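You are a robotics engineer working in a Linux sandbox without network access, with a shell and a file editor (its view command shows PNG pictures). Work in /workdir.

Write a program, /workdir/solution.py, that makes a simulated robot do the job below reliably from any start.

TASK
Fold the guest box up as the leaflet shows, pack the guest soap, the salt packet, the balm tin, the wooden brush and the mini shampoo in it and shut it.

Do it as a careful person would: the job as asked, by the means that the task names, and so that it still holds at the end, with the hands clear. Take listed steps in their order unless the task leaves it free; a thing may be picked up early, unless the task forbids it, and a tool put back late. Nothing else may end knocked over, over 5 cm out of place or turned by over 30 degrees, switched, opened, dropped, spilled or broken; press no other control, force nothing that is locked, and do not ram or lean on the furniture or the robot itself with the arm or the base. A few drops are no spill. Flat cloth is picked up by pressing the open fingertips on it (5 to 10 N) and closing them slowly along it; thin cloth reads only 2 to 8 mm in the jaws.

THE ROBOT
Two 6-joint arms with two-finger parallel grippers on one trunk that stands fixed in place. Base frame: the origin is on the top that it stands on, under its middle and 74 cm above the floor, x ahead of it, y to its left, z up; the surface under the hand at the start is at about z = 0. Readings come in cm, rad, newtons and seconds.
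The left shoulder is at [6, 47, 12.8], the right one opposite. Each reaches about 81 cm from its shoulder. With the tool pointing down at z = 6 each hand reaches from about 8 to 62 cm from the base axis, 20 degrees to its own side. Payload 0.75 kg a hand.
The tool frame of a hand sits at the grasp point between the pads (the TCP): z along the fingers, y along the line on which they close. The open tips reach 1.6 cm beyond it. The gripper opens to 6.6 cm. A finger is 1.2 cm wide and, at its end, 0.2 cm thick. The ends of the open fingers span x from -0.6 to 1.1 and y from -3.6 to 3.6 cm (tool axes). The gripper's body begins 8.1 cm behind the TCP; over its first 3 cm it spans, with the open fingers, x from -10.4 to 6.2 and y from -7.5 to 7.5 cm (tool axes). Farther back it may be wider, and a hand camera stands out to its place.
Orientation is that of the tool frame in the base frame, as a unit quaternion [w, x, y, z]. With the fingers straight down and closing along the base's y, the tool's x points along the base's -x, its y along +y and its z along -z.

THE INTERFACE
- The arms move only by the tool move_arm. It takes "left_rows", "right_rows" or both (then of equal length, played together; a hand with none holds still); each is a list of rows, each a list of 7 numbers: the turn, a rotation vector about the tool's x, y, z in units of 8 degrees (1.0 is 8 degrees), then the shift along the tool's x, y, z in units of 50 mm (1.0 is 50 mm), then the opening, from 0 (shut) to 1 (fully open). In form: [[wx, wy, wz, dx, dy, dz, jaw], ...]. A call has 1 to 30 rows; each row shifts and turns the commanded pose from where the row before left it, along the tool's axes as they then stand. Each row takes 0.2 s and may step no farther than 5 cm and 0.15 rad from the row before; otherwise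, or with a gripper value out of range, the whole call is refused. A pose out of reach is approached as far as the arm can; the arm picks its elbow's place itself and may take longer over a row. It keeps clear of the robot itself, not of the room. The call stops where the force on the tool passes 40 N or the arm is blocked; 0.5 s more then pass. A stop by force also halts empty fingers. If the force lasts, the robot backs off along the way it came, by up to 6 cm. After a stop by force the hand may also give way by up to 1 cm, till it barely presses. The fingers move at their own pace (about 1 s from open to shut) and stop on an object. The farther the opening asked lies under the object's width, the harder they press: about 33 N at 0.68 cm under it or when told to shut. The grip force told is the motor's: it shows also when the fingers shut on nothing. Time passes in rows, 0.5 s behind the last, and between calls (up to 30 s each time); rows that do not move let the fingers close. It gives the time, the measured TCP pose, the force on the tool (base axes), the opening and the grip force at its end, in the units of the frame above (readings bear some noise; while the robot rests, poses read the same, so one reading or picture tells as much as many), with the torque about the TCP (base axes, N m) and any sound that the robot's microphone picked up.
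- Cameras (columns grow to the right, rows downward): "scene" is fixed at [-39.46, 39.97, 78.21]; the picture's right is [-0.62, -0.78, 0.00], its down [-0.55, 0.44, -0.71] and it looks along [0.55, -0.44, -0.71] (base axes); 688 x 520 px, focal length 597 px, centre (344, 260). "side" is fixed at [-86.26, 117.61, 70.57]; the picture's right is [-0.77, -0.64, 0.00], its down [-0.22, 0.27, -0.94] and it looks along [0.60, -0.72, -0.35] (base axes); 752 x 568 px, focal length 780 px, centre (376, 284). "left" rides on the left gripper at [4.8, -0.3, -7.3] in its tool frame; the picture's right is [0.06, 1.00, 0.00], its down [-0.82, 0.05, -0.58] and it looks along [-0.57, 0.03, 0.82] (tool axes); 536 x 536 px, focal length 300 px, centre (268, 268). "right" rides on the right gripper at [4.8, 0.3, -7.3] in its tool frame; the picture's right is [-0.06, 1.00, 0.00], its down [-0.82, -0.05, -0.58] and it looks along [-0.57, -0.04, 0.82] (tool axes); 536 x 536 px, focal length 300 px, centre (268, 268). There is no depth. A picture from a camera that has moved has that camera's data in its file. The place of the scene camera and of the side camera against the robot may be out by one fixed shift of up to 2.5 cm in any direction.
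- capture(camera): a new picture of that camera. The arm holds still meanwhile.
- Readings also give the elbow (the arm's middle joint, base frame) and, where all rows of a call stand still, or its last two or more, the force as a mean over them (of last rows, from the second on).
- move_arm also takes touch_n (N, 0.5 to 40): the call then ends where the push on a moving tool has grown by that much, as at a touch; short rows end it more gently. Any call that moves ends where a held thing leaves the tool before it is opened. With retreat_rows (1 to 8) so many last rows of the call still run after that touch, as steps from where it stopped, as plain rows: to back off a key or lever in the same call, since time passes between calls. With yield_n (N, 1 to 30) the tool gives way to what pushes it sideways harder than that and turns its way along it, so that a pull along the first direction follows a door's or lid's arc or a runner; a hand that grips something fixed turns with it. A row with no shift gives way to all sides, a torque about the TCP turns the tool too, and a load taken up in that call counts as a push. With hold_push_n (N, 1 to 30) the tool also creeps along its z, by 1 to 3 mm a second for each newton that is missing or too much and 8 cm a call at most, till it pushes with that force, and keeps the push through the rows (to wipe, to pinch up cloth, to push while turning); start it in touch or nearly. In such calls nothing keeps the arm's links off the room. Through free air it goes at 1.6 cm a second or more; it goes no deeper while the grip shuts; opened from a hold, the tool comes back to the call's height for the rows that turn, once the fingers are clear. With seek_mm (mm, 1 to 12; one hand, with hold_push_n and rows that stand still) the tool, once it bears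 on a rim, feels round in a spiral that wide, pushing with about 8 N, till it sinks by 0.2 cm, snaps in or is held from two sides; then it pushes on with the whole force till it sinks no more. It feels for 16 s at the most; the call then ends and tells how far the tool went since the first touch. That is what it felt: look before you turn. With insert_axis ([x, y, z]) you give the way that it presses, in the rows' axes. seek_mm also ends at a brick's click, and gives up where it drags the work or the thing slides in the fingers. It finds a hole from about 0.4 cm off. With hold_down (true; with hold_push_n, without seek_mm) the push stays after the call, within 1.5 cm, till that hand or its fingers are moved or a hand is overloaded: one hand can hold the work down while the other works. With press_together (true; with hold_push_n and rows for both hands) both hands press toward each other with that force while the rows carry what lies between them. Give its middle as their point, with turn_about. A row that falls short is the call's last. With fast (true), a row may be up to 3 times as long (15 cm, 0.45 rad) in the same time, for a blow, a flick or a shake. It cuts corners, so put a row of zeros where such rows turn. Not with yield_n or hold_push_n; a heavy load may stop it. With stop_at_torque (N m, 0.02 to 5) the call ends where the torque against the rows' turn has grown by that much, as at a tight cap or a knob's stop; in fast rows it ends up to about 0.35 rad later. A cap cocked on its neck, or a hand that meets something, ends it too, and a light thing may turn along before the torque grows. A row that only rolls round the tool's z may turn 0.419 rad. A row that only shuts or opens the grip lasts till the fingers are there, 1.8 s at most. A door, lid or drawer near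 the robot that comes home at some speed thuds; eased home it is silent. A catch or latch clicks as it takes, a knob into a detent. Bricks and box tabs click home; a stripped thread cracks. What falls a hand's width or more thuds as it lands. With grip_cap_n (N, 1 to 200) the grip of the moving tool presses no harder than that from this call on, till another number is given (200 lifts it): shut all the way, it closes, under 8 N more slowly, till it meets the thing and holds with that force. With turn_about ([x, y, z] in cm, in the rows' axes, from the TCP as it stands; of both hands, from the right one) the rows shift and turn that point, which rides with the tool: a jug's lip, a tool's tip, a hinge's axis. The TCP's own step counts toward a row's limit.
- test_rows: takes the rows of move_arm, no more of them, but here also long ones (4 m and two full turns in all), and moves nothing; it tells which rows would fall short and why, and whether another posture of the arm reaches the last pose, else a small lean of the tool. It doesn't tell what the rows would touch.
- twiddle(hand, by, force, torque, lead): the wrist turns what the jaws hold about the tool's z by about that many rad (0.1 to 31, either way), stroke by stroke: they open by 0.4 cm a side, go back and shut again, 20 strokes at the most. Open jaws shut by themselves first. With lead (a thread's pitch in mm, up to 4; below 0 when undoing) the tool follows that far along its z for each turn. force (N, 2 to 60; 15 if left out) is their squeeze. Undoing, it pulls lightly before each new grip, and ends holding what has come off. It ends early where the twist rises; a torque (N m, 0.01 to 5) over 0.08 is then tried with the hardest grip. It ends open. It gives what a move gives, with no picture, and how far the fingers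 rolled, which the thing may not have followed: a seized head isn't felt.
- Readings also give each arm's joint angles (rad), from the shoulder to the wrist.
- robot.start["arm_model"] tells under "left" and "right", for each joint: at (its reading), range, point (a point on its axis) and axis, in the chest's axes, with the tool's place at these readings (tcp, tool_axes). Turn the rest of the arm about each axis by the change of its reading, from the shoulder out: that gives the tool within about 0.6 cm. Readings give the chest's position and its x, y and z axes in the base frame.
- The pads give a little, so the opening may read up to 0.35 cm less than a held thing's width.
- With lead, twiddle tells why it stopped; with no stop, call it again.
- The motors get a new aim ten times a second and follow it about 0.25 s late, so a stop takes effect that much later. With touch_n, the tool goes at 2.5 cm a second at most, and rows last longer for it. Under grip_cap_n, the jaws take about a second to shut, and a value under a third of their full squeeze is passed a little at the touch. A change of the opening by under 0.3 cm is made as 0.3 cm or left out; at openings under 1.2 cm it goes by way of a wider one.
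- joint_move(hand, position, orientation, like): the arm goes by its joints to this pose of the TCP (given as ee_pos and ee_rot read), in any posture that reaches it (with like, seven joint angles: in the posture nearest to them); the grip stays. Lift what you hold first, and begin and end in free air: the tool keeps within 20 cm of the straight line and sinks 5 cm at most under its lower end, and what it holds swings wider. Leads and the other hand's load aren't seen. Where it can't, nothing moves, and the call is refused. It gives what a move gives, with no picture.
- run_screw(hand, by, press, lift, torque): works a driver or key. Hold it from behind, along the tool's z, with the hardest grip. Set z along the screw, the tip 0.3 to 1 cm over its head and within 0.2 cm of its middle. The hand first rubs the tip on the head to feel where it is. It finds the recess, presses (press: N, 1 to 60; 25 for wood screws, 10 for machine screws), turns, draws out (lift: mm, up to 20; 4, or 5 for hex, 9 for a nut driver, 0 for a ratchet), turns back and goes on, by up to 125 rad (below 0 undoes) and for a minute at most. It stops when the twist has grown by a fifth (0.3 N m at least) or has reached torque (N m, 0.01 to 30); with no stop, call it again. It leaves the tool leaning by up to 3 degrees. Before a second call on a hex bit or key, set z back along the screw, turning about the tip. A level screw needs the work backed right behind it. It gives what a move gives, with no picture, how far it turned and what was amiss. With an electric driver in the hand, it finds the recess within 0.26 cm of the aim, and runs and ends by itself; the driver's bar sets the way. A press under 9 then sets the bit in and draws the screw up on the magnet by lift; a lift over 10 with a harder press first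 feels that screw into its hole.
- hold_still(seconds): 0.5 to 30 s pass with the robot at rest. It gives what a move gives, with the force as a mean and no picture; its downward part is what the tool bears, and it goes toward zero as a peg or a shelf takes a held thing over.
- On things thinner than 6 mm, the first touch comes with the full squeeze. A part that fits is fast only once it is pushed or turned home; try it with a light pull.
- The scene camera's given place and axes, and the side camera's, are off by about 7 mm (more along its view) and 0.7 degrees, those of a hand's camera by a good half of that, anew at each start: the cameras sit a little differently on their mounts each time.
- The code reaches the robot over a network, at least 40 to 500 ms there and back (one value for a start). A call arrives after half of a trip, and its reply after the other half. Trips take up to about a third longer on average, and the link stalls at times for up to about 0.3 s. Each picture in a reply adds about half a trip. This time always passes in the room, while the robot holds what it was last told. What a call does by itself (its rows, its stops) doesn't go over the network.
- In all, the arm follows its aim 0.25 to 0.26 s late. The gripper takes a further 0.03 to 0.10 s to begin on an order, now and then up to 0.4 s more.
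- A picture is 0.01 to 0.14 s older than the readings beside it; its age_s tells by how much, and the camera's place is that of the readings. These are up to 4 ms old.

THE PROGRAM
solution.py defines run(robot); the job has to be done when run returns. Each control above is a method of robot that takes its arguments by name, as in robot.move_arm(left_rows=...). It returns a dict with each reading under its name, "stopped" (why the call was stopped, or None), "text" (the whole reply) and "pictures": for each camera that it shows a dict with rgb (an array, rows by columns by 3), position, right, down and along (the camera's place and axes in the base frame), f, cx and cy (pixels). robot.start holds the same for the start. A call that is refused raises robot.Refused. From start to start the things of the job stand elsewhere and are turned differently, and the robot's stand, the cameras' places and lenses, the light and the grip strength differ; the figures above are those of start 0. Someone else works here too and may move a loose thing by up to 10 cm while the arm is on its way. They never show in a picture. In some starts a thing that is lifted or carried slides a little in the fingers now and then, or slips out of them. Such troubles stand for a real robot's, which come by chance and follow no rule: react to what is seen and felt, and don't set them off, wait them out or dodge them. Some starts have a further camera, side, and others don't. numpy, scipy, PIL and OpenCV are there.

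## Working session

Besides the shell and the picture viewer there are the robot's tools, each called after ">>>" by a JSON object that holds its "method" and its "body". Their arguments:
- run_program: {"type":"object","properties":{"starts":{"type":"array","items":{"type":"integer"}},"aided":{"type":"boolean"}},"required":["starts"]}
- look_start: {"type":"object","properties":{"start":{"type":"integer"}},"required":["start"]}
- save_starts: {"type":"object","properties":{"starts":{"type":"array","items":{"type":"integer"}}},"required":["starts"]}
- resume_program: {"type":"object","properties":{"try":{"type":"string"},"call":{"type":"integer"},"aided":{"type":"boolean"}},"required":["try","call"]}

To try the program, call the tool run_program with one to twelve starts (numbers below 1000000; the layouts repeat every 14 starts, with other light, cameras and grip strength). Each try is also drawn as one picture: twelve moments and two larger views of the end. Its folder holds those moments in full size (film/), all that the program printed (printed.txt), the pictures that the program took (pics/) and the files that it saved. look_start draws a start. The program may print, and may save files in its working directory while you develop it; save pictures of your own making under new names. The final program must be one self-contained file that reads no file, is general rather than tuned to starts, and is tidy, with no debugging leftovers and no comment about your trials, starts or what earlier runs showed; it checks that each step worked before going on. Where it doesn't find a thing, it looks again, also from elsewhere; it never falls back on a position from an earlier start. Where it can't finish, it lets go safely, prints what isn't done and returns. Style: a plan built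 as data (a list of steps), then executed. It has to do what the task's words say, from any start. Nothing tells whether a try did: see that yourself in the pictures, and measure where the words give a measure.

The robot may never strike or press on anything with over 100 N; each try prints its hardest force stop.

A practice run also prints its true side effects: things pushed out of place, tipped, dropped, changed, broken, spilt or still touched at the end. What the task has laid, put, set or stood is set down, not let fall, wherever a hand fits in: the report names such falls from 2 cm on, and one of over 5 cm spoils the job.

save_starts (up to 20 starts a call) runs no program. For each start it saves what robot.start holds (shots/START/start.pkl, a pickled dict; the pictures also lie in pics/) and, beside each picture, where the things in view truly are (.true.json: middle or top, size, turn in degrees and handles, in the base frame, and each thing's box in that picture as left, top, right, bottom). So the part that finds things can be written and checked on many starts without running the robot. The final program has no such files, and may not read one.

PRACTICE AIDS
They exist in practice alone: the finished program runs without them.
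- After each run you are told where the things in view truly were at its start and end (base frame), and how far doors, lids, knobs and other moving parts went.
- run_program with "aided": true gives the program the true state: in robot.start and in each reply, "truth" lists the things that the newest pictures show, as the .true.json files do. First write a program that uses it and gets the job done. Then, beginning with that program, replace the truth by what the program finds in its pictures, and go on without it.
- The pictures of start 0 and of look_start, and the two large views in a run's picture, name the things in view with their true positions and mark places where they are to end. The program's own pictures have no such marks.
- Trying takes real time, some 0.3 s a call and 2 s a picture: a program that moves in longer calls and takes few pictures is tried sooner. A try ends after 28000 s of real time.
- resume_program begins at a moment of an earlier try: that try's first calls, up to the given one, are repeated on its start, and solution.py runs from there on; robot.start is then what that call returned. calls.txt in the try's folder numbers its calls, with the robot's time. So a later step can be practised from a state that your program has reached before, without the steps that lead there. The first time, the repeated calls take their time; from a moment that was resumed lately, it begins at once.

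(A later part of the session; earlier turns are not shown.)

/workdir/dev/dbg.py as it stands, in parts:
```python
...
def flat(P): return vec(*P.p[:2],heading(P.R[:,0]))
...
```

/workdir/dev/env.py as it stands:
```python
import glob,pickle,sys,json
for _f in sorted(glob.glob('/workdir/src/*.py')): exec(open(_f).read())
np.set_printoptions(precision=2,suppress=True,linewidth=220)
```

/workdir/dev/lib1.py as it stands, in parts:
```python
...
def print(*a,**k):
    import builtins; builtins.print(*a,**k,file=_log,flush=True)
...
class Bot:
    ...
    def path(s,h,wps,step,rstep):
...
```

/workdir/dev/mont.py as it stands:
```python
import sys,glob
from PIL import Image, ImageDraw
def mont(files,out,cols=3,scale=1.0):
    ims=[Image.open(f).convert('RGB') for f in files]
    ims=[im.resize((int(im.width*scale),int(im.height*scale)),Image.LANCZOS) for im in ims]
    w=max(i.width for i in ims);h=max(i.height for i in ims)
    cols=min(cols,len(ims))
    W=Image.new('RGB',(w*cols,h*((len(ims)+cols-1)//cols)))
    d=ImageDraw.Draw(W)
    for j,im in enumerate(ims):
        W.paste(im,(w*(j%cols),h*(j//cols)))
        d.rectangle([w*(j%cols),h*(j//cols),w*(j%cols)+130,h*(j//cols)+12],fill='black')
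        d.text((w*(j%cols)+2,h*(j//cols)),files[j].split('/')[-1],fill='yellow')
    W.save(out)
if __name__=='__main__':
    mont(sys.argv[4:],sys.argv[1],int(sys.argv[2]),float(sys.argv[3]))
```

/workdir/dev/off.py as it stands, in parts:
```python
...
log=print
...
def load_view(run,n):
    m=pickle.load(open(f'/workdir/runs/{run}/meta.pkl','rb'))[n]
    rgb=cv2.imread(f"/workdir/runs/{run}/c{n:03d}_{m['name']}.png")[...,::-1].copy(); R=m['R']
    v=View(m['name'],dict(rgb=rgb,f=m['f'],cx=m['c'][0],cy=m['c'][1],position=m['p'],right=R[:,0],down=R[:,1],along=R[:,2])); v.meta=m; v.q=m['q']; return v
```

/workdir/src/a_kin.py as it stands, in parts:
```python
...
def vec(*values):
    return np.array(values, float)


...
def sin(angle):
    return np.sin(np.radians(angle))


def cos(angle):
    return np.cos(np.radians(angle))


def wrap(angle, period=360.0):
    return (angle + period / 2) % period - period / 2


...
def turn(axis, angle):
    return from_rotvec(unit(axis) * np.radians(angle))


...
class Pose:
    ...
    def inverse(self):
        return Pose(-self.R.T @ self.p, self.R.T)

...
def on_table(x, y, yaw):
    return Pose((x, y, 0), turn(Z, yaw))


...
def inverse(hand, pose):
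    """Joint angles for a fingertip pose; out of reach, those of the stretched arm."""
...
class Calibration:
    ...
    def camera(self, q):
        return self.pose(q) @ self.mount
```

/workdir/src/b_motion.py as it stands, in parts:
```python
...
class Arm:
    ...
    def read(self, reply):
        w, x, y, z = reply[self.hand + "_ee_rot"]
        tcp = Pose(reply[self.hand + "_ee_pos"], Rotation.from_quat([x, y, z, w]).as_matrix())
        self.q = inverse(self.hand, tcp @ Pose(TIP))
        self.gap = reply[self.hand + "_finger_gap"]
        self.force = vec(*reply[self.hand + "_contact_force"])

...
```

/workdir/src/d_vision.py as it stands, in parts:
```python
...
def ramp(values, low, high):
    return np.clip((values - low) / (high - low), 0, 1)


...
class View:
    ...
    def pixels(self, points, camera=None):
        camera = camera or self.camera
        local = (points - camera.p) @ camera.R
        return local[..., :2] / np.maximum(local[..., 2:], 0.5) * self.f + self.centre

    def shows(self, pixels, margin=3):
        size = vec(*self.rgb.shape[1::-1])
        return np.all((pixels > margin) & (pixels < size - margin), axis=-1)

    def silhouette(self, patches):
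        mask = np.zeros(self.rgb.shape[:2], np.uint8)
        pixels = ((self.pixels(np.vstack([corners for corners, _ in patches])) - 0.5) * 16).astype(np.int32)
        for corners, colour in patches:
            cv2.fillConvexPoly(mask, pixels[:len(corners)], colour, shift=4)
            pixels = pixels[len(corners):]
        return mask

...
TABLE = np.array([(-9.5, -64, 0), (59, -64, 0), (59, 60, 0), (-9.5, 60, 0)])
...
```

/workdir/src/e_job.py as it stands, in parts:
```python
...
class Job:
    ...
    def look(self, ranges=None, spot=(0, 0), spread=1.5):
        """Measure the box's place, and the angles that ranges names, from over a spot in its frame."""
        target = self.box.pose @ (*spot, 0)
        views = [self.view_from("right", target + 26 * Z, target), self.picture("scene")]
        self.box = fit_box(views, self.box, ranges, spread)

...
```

View /workdir/tmp/m.png

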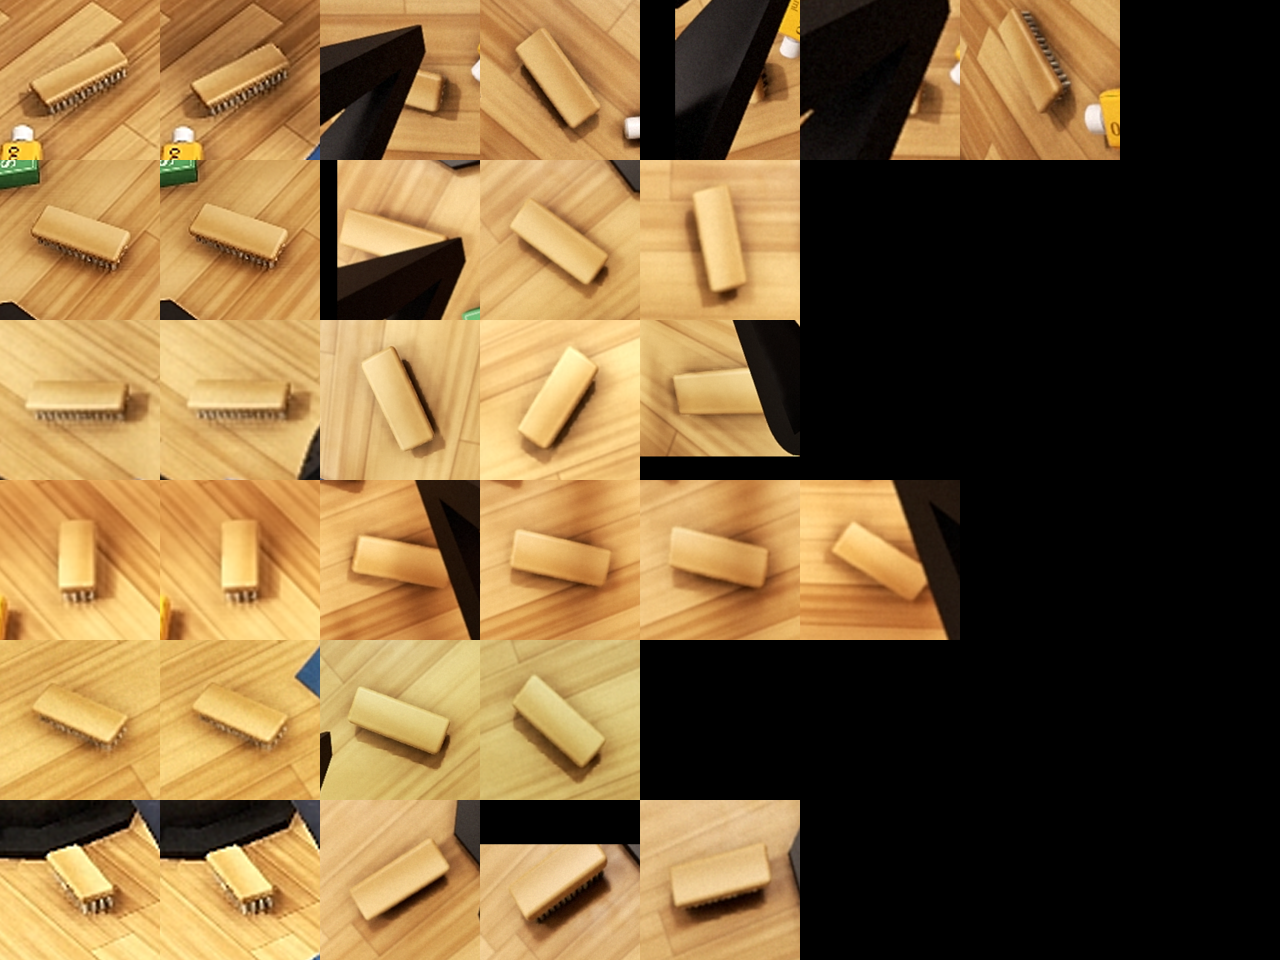

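```bash
cd /workdir && cat > tmp/col.py <<'E'
exec(open('/workdir/dev/off.py').read())
import collections
R=collections.defaultdict(list)
def feat(p):
    r,g,b=p.T.astype(float)+12
    return np.c_[np.log(r/g),np.log(b/g),g-12]
for run in ['092_start1','092_start3','092_start4','092_start6','092_start10','092_start11','084_start2']+[os.path.basename(d) for d in glob.glob('runs/083*')]:
    M=pickle.load(open(f'runs/{run}/meta.pkl','rb'))
    for n in M:
        if not M[n]['G'].any() or n<40 or n>100: continue
        v=load_view(run,n)
        for name in ('guest soap','salt packet','balm tin','wooden brush','mini shampoo'):
            if name not in M[n]['T']: continue
            t=M[n]['T'][name]; P=on_table(*v.meta['G'])@on_table(*t['centre'][:2],t['yaw'])
            g=np.array([(a*t['size'][0],b*t['size'][1],2.1) for a in np.linspace(-.3,.3,12) for b in np.linspace(-.33,.33,8)])
            px=v.pixels(P@g)
            if not v.shows(px).all(): continue
            c=v.smooth[px[:,1].astype(int),px[:,0].astype(int)]
            if (c.max(1)<60).mean()>0.03: continue
            R[name].append(np.median(feat(c),0))
        m=(v.silhouette([(TABLE,1)])>0)&(v.blueness<-0.15)&(v.lit>0.9)
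        if m.sum()>5000:
            f=feat(v.smooth[m]); R['wood'].append(np.median(f,0)); R['wood 1%'].append(np.percentile(f,1,axis=0)); R['wood 99%'].append(np.percentile(f,99,axis=0))
for k,a in R.items():
    a=np.array(a); print(k,len(a),*[np.percentile(a[:,i],[0,5,50,95,100]) for i in range(3)])
E
python3 tmp/col.py; ls -d runs/083* runs/084*
```

```text
guest soap 52 [0.25 0.29 0.35 0.42 0.43] [-0.52 -0.51  0.44  0.55  0.59] [ 81.    93.78 116.5  138.5  147.5 ]
salt packet 64 [-0.45 -0.44 -0.3   0.1   0.1 ] [-0.52 -0.45 -0.33  0.01  0.08] [ 81.    82.58 185.75 222.27 229.5 ]
balm tin 53 [0.   0.01 0.05 0.18 0.36] [-0.49 -0.12 -0.06 -0.01  0.  ] [ 60.   82.8 230.5 252.4 254. ]
wooden brush 54 [0.09 0.13 0.18 0.28 0.31] [-0.61 -0.56 -0.47 -0.34 -0.26] [150.   161.88 194.25 220.18 223.  ]
mini shampoo 56 [0.13 0.13 0.21 0.31 0.51] [-1.42 -1.39 -1.19 -1.05 -0.99] [108.   156.62 189.75 218.5  219.  ]
wood 177 [0.14 0.17 0.26 0.32 0.34] [-0.63 -0.59 -0.5  -0.4  -0.34] [123.  132.8 161.  202.2 219. ]
wood 1% 177 [0.04 0.07 0.14 0.17 0.18] [-1.48 -1.36 -0.68 -0.57 -0.52] [ 52.   57.   74.   99.2 125. ]
wood 99% 177 [0.27 0.33 0.48 0.65 0.81] [-0.35 -0.28 -0.2   0.1   0.17] [173.  186.8 210.  234.  244. ]
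runs/083_start1
runs/083_start2
runs/084_start2
```

```bash
cd /workdir && cat > src/d_vision2.py <<'E'
# ---------------------------------------------------------------- the things to pack

CELL = 0.1
TABLE_GRID = np.dstack(np.mgrid[-17:66:CELL, -72:68:CELL])


class TopView:
    """A view redrawn as a map of the plane in which the things' tops lie."""

    def __init__(self, view, height):
        pixels = view.pixels(np.dstack([TABLE_GRID, np.full(TABLE_GRID.shape[:2], height)]))
        colour = cv2.remap(view.smooth, (pixels - 0.5).astype(np.float32), None, cv2.INTER_LINEAR)
        red, self.light, blue = cv2.split(np.log(colour + 12))
        self.red, self.blue = red - self.light, blue - self.light
        robot = cv2.erode((np.maximum(red, blue) < 4.3).astype(np.uint8), np.ones((9, 9)))
        self.shown = 1 - cv2.dilate(robot, np.ones((15, 15)))


def filled(mask):
    return cv2.morphologyEx(mask, cv2.MORPH_CLOSE, np.ones((11, 11)))


def purple(top):
    return filled(ramp(top.blue, 0.1, 0.3) * ramp(top.red, 0, 0.2))


def green(top):
    return filled(ramp(top.red, -0.05, -0.2) * ramp(top.blue, 0, -0.15))


def yellow(top):
    return filled(ramp(top.red + top.blue, -0.5, -0.75))


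def white_or_pink(top):
    return (ramp(top.blue, -0.3, -0.18) * ramp(top.blue, 0.3, 0.15) * ramp(top.red, -0.15, -0.05)
            * ramp(top.red + top.light, 4.5, 4.8))


def pale_wood(top):
    """The brush has the table's colour, but is lighter than the shade around it."""
    wood = (top.blue < -0.2) & (top.red > 0) & (top.red + top.blue > -0.55)
    return np.where(wood, top.light, 4) / 0.1


class Thing:
    """A thing to pack: the length and width of its top, and how that shows in a TopView."""

    def __init__(self, name, length, width, look, margin=0.7, round=False):
        self.name, self.width, self.look, self.round = name, width, look, round
        if round:
            normals = np.array([(cos(angle), sin(angle)) for angle in range(0, 360, 15)])
            points = normals * width / 2
        else:
            normals = np.repeat([(1, 0), (0, 1), (-1, 0), (0, -1)], 6, axis=0)
            along = normals[:, ::-1] * np.tile(np.linspace(-0.75, 0.75, 6), 4)[:, None]
            points = (normals + along) * (length / 2, width / 2)
        self.inside, self.outside = points - 0.3 * normals, points + margin * normals

    def match(self, maps, cells, yaw):
        """For each cell of the maps, how well (up to 1) all four sides of the outline show around it."""
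        inside, outside = (cells[:, None] + np.round(points @ turn(Z, -yaw)[:2, :2] / CELL).astype(int)
                           @ (TABLE_GRID.shape[1], 1) for points in (self.inside, self.outside))
        contrast = sum(np.clip(look.take(inside) - look.take(outside), -1, 1) * shown.take(inside) for look, shown in maps)
        sides = (contrast / (0.2 + sum(shown.take(inside) for _, shown in maps))).reshape(-1, 4, 6).mean(2)
        return (sides.mean(1) + sides.min(1)) / 2

    def find(self, views, around=(25, -2), reach=(34, 62), height=2.0):
        """The place (x, y, yaw) within reach of a point that looks most like the thing, and how much it does."""
        maps = [(self.look(top), top.shown) for top in (TopView(view, height) for view in views)]
        yaws = np.arange(0, 180, 6)
        for stride in (3, 1):
            near = np.all(abs(TABLE_GRID[::stride, ::stride] - np.clip(around, (-9, -64), (58, 60))) < reach, axis=2)
            cells = stride * np.argwhere(near) @ (TABLE_GRID.shape[1], 1)
            scores = np.array([self.match(maps, cells, yaw) for yaw in yaws])
            turns, places = np.nonzero(scores >= scores.max() - 0.04 * (stride == 1))
            if stride > 1:
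                turns, places = turns[:1], places[:1]
            around, yaw = TABLE_GRID.reshape(-1, 2)[cells[places]].mean(0), yaws[turns].mean()
            reach, yaws = 1, yaw + np.arange(-15, 16)
        return vec(*around, yaw), scores.max()


SOAP = Thing("guest soap", 7.5, 5.0, purple)
SALT = Thing("salt packet", 6.0, 4.2, green)
TIN = Thing("balm tin", 5.0, 5.0, white_or_pink, round=True)
BRUSH = Thing("wooden brush", 8.2, 3.0, pale_wood, margin=0.3)
SHAMPOO = Thing("mini shampoo", 6.8, 3.4, yellow)


E
cat > tmp/t_items.py <<'E'
exec(open('/workdir/dev/off.py').read())
import time
for run in ['092_start1','092_start3','092_start4','092_start6','092_start10','092_start11','084_start2']:
    M=pickle.load(open(f'runs/{run}/meta.pkl','rb'))
    ns=[n for n in M if M[n]['name']!='scene' and M[n]['p'][2]>34][:4]
    sc=max(n for n in M if n<ns[0] and M[n]['name']=='scene')
    V={n:load_view(run,n) for n in M if sc<=n<=ns[-1]+5}
    for th in (SOAP,TIN,SALT,BRUSH,SHAMPOO):
        t=M[ns[-1]]['all'][th.name]; T=on_table(*M[sc]['G'])@on_table(*t['centre'][:2],t['yaw'])
        def err(r): 
            e=flat(T.inverse()@on_table(*r[0])); return f'{e[0]:5.1f} {e[1]:5.1f} {wrap(e[2],180):4.0f} s{r[1]:.2f} |'
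        own=ns[:2] if t['centre'][1]>-5 else ns[2:]
        close=min((n for n in V if V[n].camera.p[2]<30),key=lambda n:np.linalg.norm(V[n].camera.p[:2]-T.p[:2]))
        t0=time.time()
        print(run[4:].ljust(8),th.name[-5:],err(th.find([V[sc]])),err(th.find([V[n] for n in own])),err(th.find([V[sc]]+[V[n] for n in own])),err(th.find([V[close]],T.p[:2],12)),f'{time.time()-t0:.0f}s')
E
python3 tmp/t_items.py
```

```text
start1    soap   0.6  -0.1   -4 s0.37 |   0.5  -0.0   -2 s0.70 |   0.5  -0.1   -2 s0.86 |   0.0  -0.1   -0 s0.83 | 7s
start1   m tin  -0.4   0.8  -15 s0.83 |  -0.1   0.1    3 s0.85 |  -0.2   0.3   55 s0.85 |   0.0   0.0  -15 s0.83 | 7s
start1   acket  -0.3   0.2   -0 s0.83 |   0.4  -0.5    1 s0.86 |   0.2  -0.4    1 s0.69 |   0.3  -0.4    0 s0.83 | 8s
start1   brush   0.2  -0.0   -0 s0.83 | -48.7  -4.0  -77 s0.60 |   0.2  -0.0   -0 s0.83 |   0.1   0.1    1 s0.83 | 7s
start1   ampoo  -1.2  -0.3    1 s0.82 |  -0.5   0.6   -1 s0.66 |  -0.6   0.3   -2 s0.51 |  -0.5   0.1    0 s0.83 | 8s
start3    soap  -0.7   0.4    1 s0.33 |  -0.5  -0.0   -1 s0.84 |  -0.5   0.2   -1 s0.70 |  -0.5  -0.1   -1 s0.83 | 8s
start3   m tin  -0.6  -0.6  -59 s0.83 |  -0.0  -0.4  -82 s0.91 |  -0.3  -0.5  -19 s0.86 |  -0.0  -0.3  -82 s0.83 | 7s
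start3   acket  -0.1  -0.2   -2 s0.40 |  -0.2  -0.4    1 s0.91 |  -0.2  -0.3    1 s0.92 |  -0.1  -0.4    1 s0.83 | 7s
start3   brush   0.2   0.2   -0 s0.83 |   0.6   0.1   -0 s0.83 |   0.4   0.1    0 s0.91 |   0.6   0.2   -0 s0.83 | 6s
start3   ampoo  -0.8  -0.7   -0 s0.83 |  -0.7  -0.3   -1 s0.75 |  -0.7  -0.4   -0 s0.81 |  -0.6  -0.5   -0 s0.83 | 7s
start4    soap  27.0 -20.5   60 s0.23 |   0.1   0.6   -1 s0.87 |   0.1   0.6   -0 s0.70 |   0.0   0.2    0 s0.83 | 8s
start4   m tin  -0.3  -0.1   32 s0.83 |  -0.2   0.2   32 s0.83 |  -0.2   0.0   32 s0.91 |  -0.1   0.2   32 s0.83 | 6sTraceback (most recent call last):
  File "/workdir/tmp/t_items.py", line 15, in <module>
    print(run[4:].ljust(8),th.name[-5:],err(th.find([V[sc]])),err(th.find([V[n] for n in own])),err(th.find([V[sc]]+[V[n] for n in own])),err(th.find([V[close]],T.p[:2],12)),f'{time.time()-t0:.0f}s')
                                                                                                                                              ~~~~~~~^^^^^^^^^^^^^^^^^^^^^^^
  File "<string>", line 75, in find
  File "<string>", line 64, in match
  File "<string>", line 64, in <genexpr>
IndexError: index 1164197 is out of bounds for axis 0 with size 1162000
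```

```bash
cd /workdir && grep -n "def carry" -A42 old/src1/d_fold.py; grep -ln "carry(" runs/0[4-7]*/solution.py | tr '\n' ' '
```

```text
166:def carry(arms, hand, thing, goal, width, tilt):
167-    """thing and goal: poses with x along the thing's length."""
168-    arm = arms[hand]
169-    grip = Pose((0, 0, 0.55), axes(-Z * cos(tilt) - X * sin(tilt), X))
170-    picks = [thing @ on_table(0, 0, a) @ Pose((0, 0, 0.55), axes(-Z * cos(t) - X * sin(t), X)) for t in (tilt, 0) for a in (0, 180)]
171-    pick = max(filter(arm.reaches, picks), key=lambda p: min(2, arms.clearance(hand, arm.model.joints(p))) - abs(arm.model.joints(p)[5]) // 1.6 / 10)
172-    place = (goal @ grip).shifted(CARD * Z)
173-    arms.move({hand: [FULL_GAP] + arms.route(hand, pick.shifted(10 * Z)) + [pick.shifted(2 * Z), pick]})
174-    arms.move({hand: [0.0, WAIT, WAIT, pick.shifted(2 * Z), pick.shifted(10 * Z)]})
175-    arms.move({hand: arms.route(hand, place.shifted(10 * Z)) + [place.shifted(2 * Z), place.shifted(0.5 * Z), place.shifted(-0.2 * Z), WAIT]})
176-    arms.move({hand: [width + 0.7, WAIT, place.shifted(Z), place.shifted(10 * Z)]})
177-
178-
179-def fold_free(arms, frame, width, side, upto=146, dwell=6, hand="right", tilt=45):
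180-    """Fold a panel that overhangs the table."""
181-    bite = 1.9
182-    def pinch(angle):
183-        return frame @ Pose(on_panel(width - bite, angle), leaning(90 - angle, side))
184-    def fork(angle, play=0.0):
185-        wedge = 90 - tilt - angle
186-        gap = (bite * sin(wedge) + CARD) / cos(wedge)
187-        point = on_panel(width, angle, CARD / 2) - bite * vec(sin(tilt), 0, cos(tilt))
188-        return frame @ by_outer(point, tilt, side, gap), gap + play
189-    first, gap = fork(0, 2.0)
190-    arms.move({hand: [gap] + arms.route(hand, frame @ Pose((width, 0, 9), leaning(10, side)))
191-               + [frame @ Pose((width, 0, 2), leaning(30, side)), first]})
192-    arms.move({hand: [fork(0, 1.0)] + [fork(angle) for angle in range(0, 91 - tilt, 9)] + [0.0, WAIT, WAIT]})
193-    if arms[hand].gap < 0.1:
194-        raise Failure("the fingers missed the panel")
195-    arms.move({hand: [pinch(angle) for angle in np.linspace(90 - tilt, upto, 20)]})
196-    arms.rest(dwell)
197-    arms.move({hand: [pinch(angle) for angle in np.linspace(upto, 0.6 * upto, 12)] + [3.0, WAIT, WAIT, pinch(0.6 * upto).shifted(8 * Z)]})
198-
199-
200-def leaflet_shape(pose):
201-    """Spheres on the leaflet's two slopes; its pose has the origin on the front edge and x to the back."""
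202-    section = np.vstack([np.linspace((0, 0, 0), (13.5, 0, 26.5), 11), np.linspace((14, 0, 24), (19.3, 0, 0), 7)])
203-    points = np.vstack([section + y * Y for y in np.linspace(-21, 21, 15)])
204-    return np.c_[pose @ points, np.full(len(points), 1.0)]
runs/058_start0/solution.py runs/059_start0/solution.py runs/060_start0/solution.py runs/061_start0/solution.py runs/062_start0/solution.py runs/063_start0/solution.py runs/064_start0/solution.py runs/065_start0/solution.py runs/066_start0/solution.py runs/067_start0/solution.py runs/068_start0/solution.py runs/069_start0/solution.py runs/070_start0/solution.py runs/071_start0/solution.py runs/072_start0/solution.py runs/073_start0/solution.py runs/074_start0/solution.py runs/075_start0/solution.py runs/076_start0/solution.py runs/077_start0/solution.py runs/078_start0/solution.py runs/079_start0/solution.py 
```

```bash
cd /workdir && python3 - <<'E'
s=open('src/d_vision2.py').read()
s=s.replace('''            near = np.all(abs(TABLE_GRID[::stride, ::stride] - np.clip(around, (-9, -64), (58, 60))) < reach, axis=2)
''','''            grid = TABLE_GRID[::stride, ::stride]
            near = np.all((abs(grid - around) < reach) & (grid > TABLE[0, :2]) & (grid < TABLE[2, :2]), axis=2)
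''').replace('around=(25, -2), reach=(34, 62)','around=(0, 0), reach=99').replace('margin=0.7','margin=1.4')
open('src/d_vision2.py','w').write(s)
E
sed -i "s/,f'{time.time()-t0:.0f}s'//" tmp/t_items.py; python3 tmp/t_items.py | tail -25
```

```text
start4    soap  25.3 -19.9  -26 s0.35 |   0.1   0.4   -2 s0.88 |   0.1   0.4   -3 s0.71 |   0.0   0.2    0 s0.83 |
start4   m tin  -0.3  -0.1   32 s0.83 |  -0.2   0.2   32 s0.83 |  -0.2   0.0   32 s0.91 |  -0.1   0.2   32 s0.83 |
start4   acket   0.5  -1.0   43 s0.07 |  -0.2  -0.6   -7 s0.86 |  -0.0  -0.5    1 s0.57 |  -0.2  -0.4    1 s0.83 |
start4   brush -72.3  13.7  -38 s0.56 |   0.3   0.6    3 s0.84 |   0.1   0.6    2 s0.73 |   0.3   0.5    3 s0.83 |
start4   ampoo  -0.5   0.9    1 s0.58 |  -0.4  -0.1   -2 s0.78 |  -0.4  -0.1   -2 s0.62 |  -0.2  -0.1    1 s0.83 |
start6    soap  -0.8   0.0   -1 s0.83 |  -0.6  -0.3   -6 s0.59 |  -0.5   0.1   -2 s0.88 |  -0.3  -0.3   -0 s0.83 |
start6   m tin 102.8  -1.2  -65 s0.68 |  -0.2   0.2   75 s0.83 | 102.8  -1.2  -65 s0.68 |  -0.2   0.2   75 s0.83 |
start6   acket   0.1  -0.9    1 s0.83 |  -0.2  -0.1   -2 s0.79 |  -0.1  -0.2   -1 s0.77 |   0.2   0.1   -0 s0.83 |
start6   brush  -0.2   0.1   -1 s0.83 |  -0.1  -0.3   -3 s0.87 |  -0.1  -0.2   -0 s0.90 |  -0.1  -0.4   -1 s0.83 |
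start6   ampoo  -0.6   0.1    2 s0.61 |  -1.2   0.5   -1 s0.71 |  -1.0   0.3   -3 s0.59 |  -1.0   0.4   -1 s0.73 |
start10   soap  -1.5  -0.1    5 s0.43 |  -0.1  -0.3   -1 s0.83 |  -0.6  -0.2    2 s0.58 |  -0.1  -0.6   -1 s0.83 |
start10  m tin -26.3 -15.6  -28 s0.44 |   0.7   0.1  -64 s0.83 |   0.6   0.1  -64 s0.52 |   0.6   0.1  -64 s0.83 |
start10  acket   0.7  -0.1   -2 s0.83 |  -0.6   0.5   -1 s0.83 |  -0.2   0.2    3 s0.66 |  -0.5   0.5   -1 s0.83 |
start10  brush  -0.2  -0.1    1 s0.76 |   0.4  -0.6   -1 s0.85 |   0.2  -0.4    0 s0.72 |   0.3  -0.6   -2 s0.83 |
start10  ampoo   0.1  11.7   43 s0.83 |  -1.6   0.0    0 s0.84 |  -1.5   0.2   -0 s0.70 |  -1.4   0.1   -1 s0.83 |
start11   soap  14.5  18.5  -83 s0.11 |   0.3  -0.7   -0 s0.82 |   0.3  -0.7   -1 s0.52 |   0.2  -0.5   -0 s0.83 |
start11  m tin  -0.3   0.3  -50 s0.83 |  -0.2   0.5  -50 s0.91 |  -0.3   0.4  -44 s0.94 |  -0.4   0.5  -50 s0.83 |
start11  acket   0.1  -1.2   60 s0.36 |  -0.2   0.1    0 s0.90 |  -0.1   0.0    1 s0.69 |  -0.2  -0.1   -0 s0.83 |
start11  brush   0.3   0.0    0 s0.83 |  -0.0  -0.2    0 s0.78 |   0.0  -0.2    1 s0.87 |   0.0  -0.3    1 s0.83 |
start11  ampoo  -0.9   1.8   17 s0.58 |  -0.6   0.3   -0 s0.65 |  -0.7   0.3    1 s0.55 |  -0.6   0.2   -0 s0.70 |
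start2    soap  -0.0   0.7   -3 s0.73 |  -0.0   0.7   -0 s0.84 |  -0.0   0.8    1 s0.89 |  -0.0   0.4    0 s0.83 |
start2   m tin   0.3  -0.6   10 s0.83 |   0.4  -0.3   16 s0.84 |   0.3  -0.4   16 s0.91 |   0.2  -0.1   10 s0.83 |
start2   acket  -2.9 -108.3   20 s0.00 |  -0.8  -0.3    0 s0.86 |  -0.8  -0.3   -0 s0.52 |  -0.8  -0.2    0 s0.83 |
start2   brush   0.2   0.1    0 s0.83 |   0.7  -0.2    1 s0.83 |   0.5  -0.1    0 s0.86 |   0.8  -0.3    1 s0.83 |
start2   ampoo  -0.9   0.1    3 s0.71 |  -7.6  27.7   61 s0.53 |  -1.1  -0.1    5 s0.61 |  -1.1  -0.6    1 s0.83 |
```

```bash
cd /workdir && cat > tmp/t_fp.py <<'E'
exec(open('/workdir/dev/off.py').read())
out=[]
for run in sys.argv[2:]:
    M=pickle.load(open(f'runs/{run}/meta.pkl','rb'))
    n0=[n for n in M if M[n]['name']!='scene' and M[n]['p'][2]>34][0]
    for n in [n for n in M if M[n]['name']!='scene' and n0<=n<n0+20]+[max(n for n in M if M[n]['name']!='scene')]:
        v=load_view(run,n)
        for th in (SOAP,TIN,SALT,BRUSH,SHAMPOO):
            t=M[n]['all'][th.name]; T=on_table(*M[n]['G'])@on_table(*t['centre'][:2],t['yaw'])
            p,s=th.find([v],v.camera.p[:2],v.camera.p[2]*0.7)
            if np.linalg.norm(p[:2]-T.p[:2])>4 and s>0.3:
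                c=vec(*p[:2],2); px=v.pixels(c); k=v.f/max(5,(c-v.camera.p)@v.camera.R[:,2])*16
                im=v.rgb.copy()
                for q in v.pixels(on_table(*p)@np.c_[th.inside,np.full(24,2)]): cv2.circle(im,tuple(q.astype(int).tolist()),1,(255,0,0),-1)
                im=cv2.warpAffine(im,np.array([[160/k,0,80-px[0]*160/k],[0,160/k,80-px[1]*160/k]]),(160,160))
                cv2.putText(im,f'{th.name[-5:]} {s:.2f} z{v.camera.p[2]:.0f}',(2,14),0,0.5,(0,255,255),1); out.append((s,im))
out.sort(key=lambda o:-o[0]); ims=[o[1] for o in out[:16]]; ims+=[ims[0]*0]*(16-len(ims))
cv2.imwrite(sys.argv[1],np.vstack([np.hstack(ims[:8]),np.hstack(ims[8:])])[...,::-1])
E
export OMP_NUM_THREADS=1; python3 tmp/t_fp.py tmp/a.png 092_start1 092_start3 092_start4 084_start2 & python3 tmp/t_fp.py tmp/b.png 092_start6 092_start10 092_start11; wait; python3 dev/mont.py tmp/m.png 1 1 tmp/a.png tmp/b.png
```

```text
(no output)
```

View /workdir/tmp/m.png

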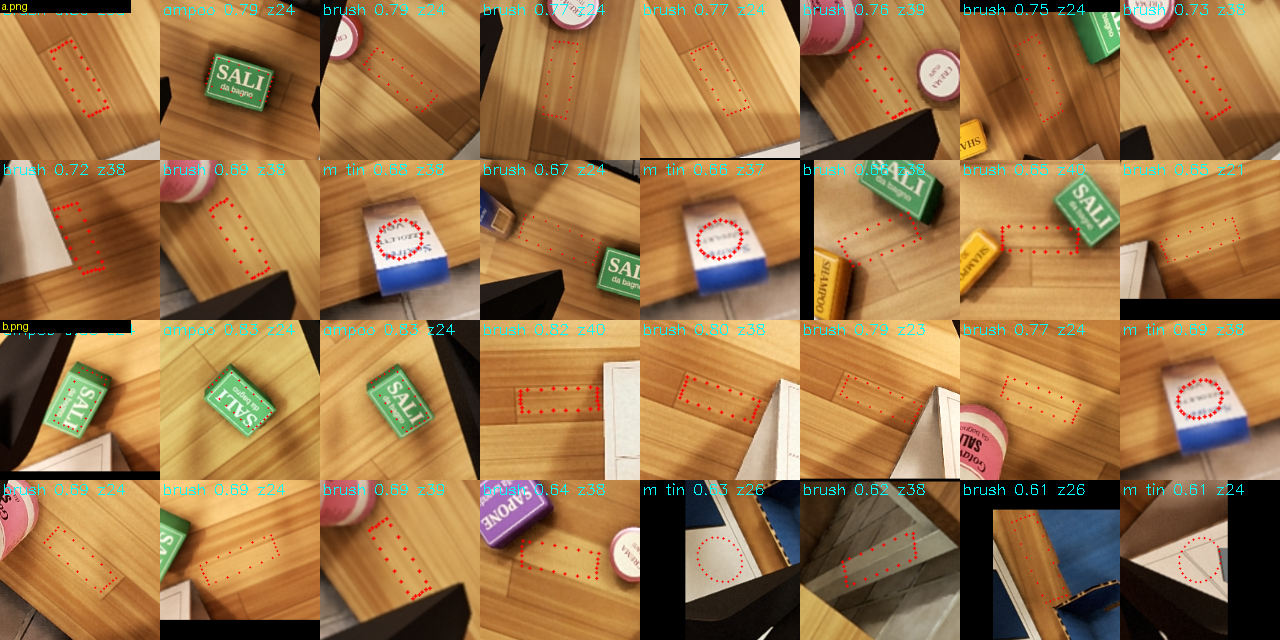

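```bash
cd /workdir && cat > tmp/t_br.py <<'E'
exec(open('/workdir/dev/off.py').read())
for run in ['092_start1','092_start3','092_start4','092_start6','092_start10','092_start11','084_start2']:
    M=pickle.load(open(f'runs/{run}/meta.pkl','rb'))
    n0=[n for n in M if M[n]['name']!='scene' and M[n]['p'][2]>34][0]
    for th,n in ((BRUSH,None),(TIN,None)):
        t=M[n0]['all'][th.name]; T=on_table(*M[n0]['G'])@on_table(*t['centre'][:2],t['yaw'])
        n=min((n for n in M if n0<=n<n0+22 and M[n]['p'][2]<30),key=lambda n:np.linalg.norm(M[n]['p'][:2]-T.p[:2]))
        v=load_view(run,n); p,s=th.find([v],T.p[:2],2); top=TopView(v,2.0)
        nrm=(th.outside-th.inside); nrm/=np.linalg.norm(nrm,axis=1)[:,None]
        def at(im,d): q=(on_table(*p)@np.c_[th.inside+(0.3+d)*nrm,np.zeros(24)])[:,:2]; i=np.round((q-TABLE_GRID[0,0])/CELL).astype(int); return im[i[:,0],i[:,1]].reshape(4,6).mean(1)
        if th is BRUSH: print(run[4:],*[np.sort(at(top.light,a)-at(top.light,b)) for a,b in ((-.3,.15),(-.3,.3),(-.3,.7),(1.5,.2))])
        else: print('     tin red',np.array([at(top.red,d).mean() for d in (-1,-.7,-.5,-.3,-.15,0,.2,.5)]),'blue',np.array([at(top.blue,d).mean() for d in (-.5,-.3,-.15,0,.2,.5)]))
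E
python3 tmp/t_br.py
```

```text
start1 [0.38 0.46 0.57 0.69] [0.35 0.43 0.77 1.38] [0.25 0.34 0.58 1.22] [0.21 0.31 0.54 0.57]
     tin red [0.04 0.04 0.17 0.55 0.5  0.49 0.37 0.34] blue [-0.03  0.07  0.03 -0.23 -0.52 -0.51]
start3 [0.19 0.39 0.58 0.61] [0.2  0.44 0.76 0.88] [0.22 0.24 0.52 0.84] [0.01 0.35 0.51 0.6 ]
     tin red [0.01 0.01 0.15 0.37 0.41 0.49 0.45 0.4 ] blue [-0.03  0.03  0.02 -0.17 -0.54 -0.56]
start4 [0.2  0.21 0.45 0.6 ] [0.18 0.22 0.59 1.08] [0.13 0.16 0.47 0.8 ] [0.08 0.09 0.51 0.52]
     tin red [0.03 0.03 0.11 0.48 0.47 0.52 0.44 0.38] blue [-0.03  0.08  0.07 -0.13 -0.5  -0.51]
start6 [0.19 0.29 0.52 0.53] [0.16 0.39 0.55 0.82] [0.09 0.26 0.35 0.49] [0.13 0.25 0.33 0.46]
     tin red [0.09 0.08 0.17 0.54 0.5  0.61 0.5  0.46] blue [-0.09 -0.   -0.04 -0.34 -0.63 -0.61]
start10 [0.25 0.29 0.64 0.76] [0.22 0.28 0.87 1.02] [0.16 0.18 0.44 0.64] [0.13 0.17 0.75 0.82]
     tin red [0.   0.   0.12 0.46 0.45 0.53 0.43 0.4 ] blue [-0.06 -0.04 -0.05 -0.32 -0.65 -0.66]
start11 [0.24 0.32 0.43 0.94] [0.24 0.28 0.49 1.89] [0.14 0.19 0.41 1.59] [-0.07  0.21  0.22  0.92]
     tin red [0.06 0.07 0.18 0.47 0.49 0.53 0.49 0.45] blue [-0.07 -0.01 -0.01 -0.17 -0.59 -0.63]
start2 [0.23 0.56 0.61 0.88] [0.21 0.54 0.95 0.97] [0.15 0.42 0.47 0.72] [-0.    0.09  0.65  0.89]
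     tin red [0.   0.   0.11 0.34 0.35 0.41 0.33 0.3 ] blue [ 0.01  0.04  0.   -0.23 -0.47 -0.46]
```

```bash
cd /workdir && python3 - <<'E'
s=open('src/d_vision2.py').read()
a=s.index('def filled'); b=s.index('    def find(')
s=s[:a]+'''# Each of these gives two maps: the first is high just inside a thing's outline, the second low just outside it.

def patch(mask):
    return [cv2.morphologyEx(mask, cv2.MORPH_CLOSE, np.ones((11, 11)))] * 2


def purple(top):
    return patch(ramp(top.blue, 0.1, 0.3) * ramp(top.red, 0, 0.2))


def green(top):
    return patch(ramp(top.red, -0.05, -0.2) * ramp(top.blue, 0, -0.15))


def yellow(top):
    return patch(ramp(top.red + top.blue, -0.45, -0.7) * ramp(top.red, -0.05, 0.05))


def white_in_pink(top):
    bluish = ramp(top.blue, -0.35, -0.2) * ramp(top.blue, 0.35, 0.2)
    white = bluish * ramp(abs(top.red), 0.3, 0.2) * ramp(top.light, 4.6, 4.9)
    return white, 1 - cv2.dilate(bluish * ramp(top.red, 0.17, 0.3), np.ones((5, 5)))


def pale_wood(top):
    """The brush has the table's colour, but is lighter than the shade around it."""
    wood = (top.blue < -0.15) & (top.red > 0) & (top.red + top.blue > -0.6)
    return wood * top.light / 0.35, top.light / 0.35


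class Thing:
    """A thing to pack: its top's size, how that shows, and how far inside and outside the outline to look."""

    def __init__(self, name, length, width, look, inside=-0.3, outside=1.4):
        self.name, self.width, self.look, self.round = name, width, look, length == width
        if self.round:
            normals = np.array([(cos(angle), sin(angle)) for angle in range(0, 360, 15)])
            points = normals * width / 2
        else:
            normals = np.repeat([(1, 0), (0, 1), (-1, 0), (0, -1)], 6, axis=0)
            along = normals[:, ::-1] * np.tile(np.linspace(-0.75, 0.75, 6), 4)[:, None]
            points = (normals + along) * (length / 2, width / 2)
        self.inside, self.outside = points + inside * normals, points + outside * normals

    def match(self, maps, cells, yaw):
        """For each cell of the maps, how well (up to 1) all four sides of the outline show around it."""
        inside, outside = (cells[:, None] + np.round(points @ turn(Z, -yaw)[:2, :2] / CELL).astype(int)
                           @ (TABLE_GRID.shape[1], 1) for points in (self.inside, self.outside))
        weights = [shown.take(inside) for _, _, shown in maps]
        contrast = sum(np.clip(high.take(inside) - low.take(outside), -1, 1) * weight
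                       for (high, low, _), weight in zip(maps, weights))
        sides = (contrast / (0.1 + sum(weights))).reshape(-1, 4, 6).mean(2)
        return (sides.mean(1) + sides.min(1)) / 2

'''+s[b:]
s=s.replace('maps = [(self.look(top), top.shown)','maps = [(*self.look(top), top.shown)').replace('white_or_pink, round=True','white_in_pink, -1.0, -0.2').replace('margin=0.3','-0.3, 0.2')
open('src/d_vision2.py','w').write(s)
E
export OMP_NUM_THREADS=1; (python3 tmp/t_fp.py tmp/a.png 092_start1 092_start3 092_start4 084_start2 092_start6 092_start10 092_start11) & 
sed -i "s/err(th.find(\[V\[sc\]\])),//; s/err(th.find(\[V\[sc\]\]+\[V\[n\] for n in own\])),//" tmp/t_items.py; python3 tmp/t_items.py | grep -v -E "soap|acket" | sort -k2,2 -s; wait
```

```text
start1   ampoo  -0.4   0.5   -1 s0.81 |  -0.5   0.1    0 s0.91 |
start3   ampoo  -0.7  -0.3   -1 s0.85 |  -0.6  -0.5    1 s0.91 |
start4   ampoo  -0.3  -0.1   -1 s0.86 |  -0.2  -0.1    1 s0.91 |
start6   ampoo  -1.1   0.5   -1 s0.82 |  -1.0   0.4   -0 s0.85 |
start2   ampoo  -1.1  -0.4   -0 s0.67 |  -1.1  -0.6    1 s0.91 |
start1   brush   3.4 -11.8  -66 s0.30 |   0.1   0.1    1 s0.85 |
start3   brush   0.6   0.0    0 s0.63 |   0.6   0.1    1 s0.64 |
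start4   brush   0.3   0.5    1 s0.66 |   0.3   0.5    1 s0.61 |
start6   brush  -0.2  -0.4   -1 s0.70 |  -0.1  -0.4   -1 s0.64 |
start2   brush   0.8  -0.3    1 s0.60 |   0.8  -0.3    1 s0.69 |
start1   m tin   0.1   0.0   -9 s0.93 |   0.1   0.0  -15 s0.91 |
start3   m tin   0.1  -0.6  -28 s0.94 |   0.1  -0.5  -29 s0.90 |
start4   m tin  -0.0   0.2   32 s0.91 |  -0.3   0.1   32 s0.91 |
start6   m tin  -0.3   0.3  -81 s0.87 |  -0.1   0.2   75 s0.91 |
start2   m tin   0.5  -0.2   38 s0.77 |   0.3  -0.1   33 s0.61 |
start10  ampoo  -1.6  -0.0    0 s0.92 |  -1.4   0.1   -1 s0.91 |
start11  ampoo  -0.6   0.2   -0 s0.77 |  -0.6   0.2    0 s0.84 |
start10  brush   0.5  -0.6   -1 s0.76 |   0.3  -0.6   -2 s0.71 |
start11  brush  -0.0  -0.3    0 s0.44 |   0.0  -0.3    1 s0.71 |
start10  m tin   0.8  -0.0  -21 s0.90 |   0.6   0.0  -58 s0.91 |
start11  m tin  -0.5   0.5   -8 s0.93 |  -0.5   0.6  -44 s0.91 |
```

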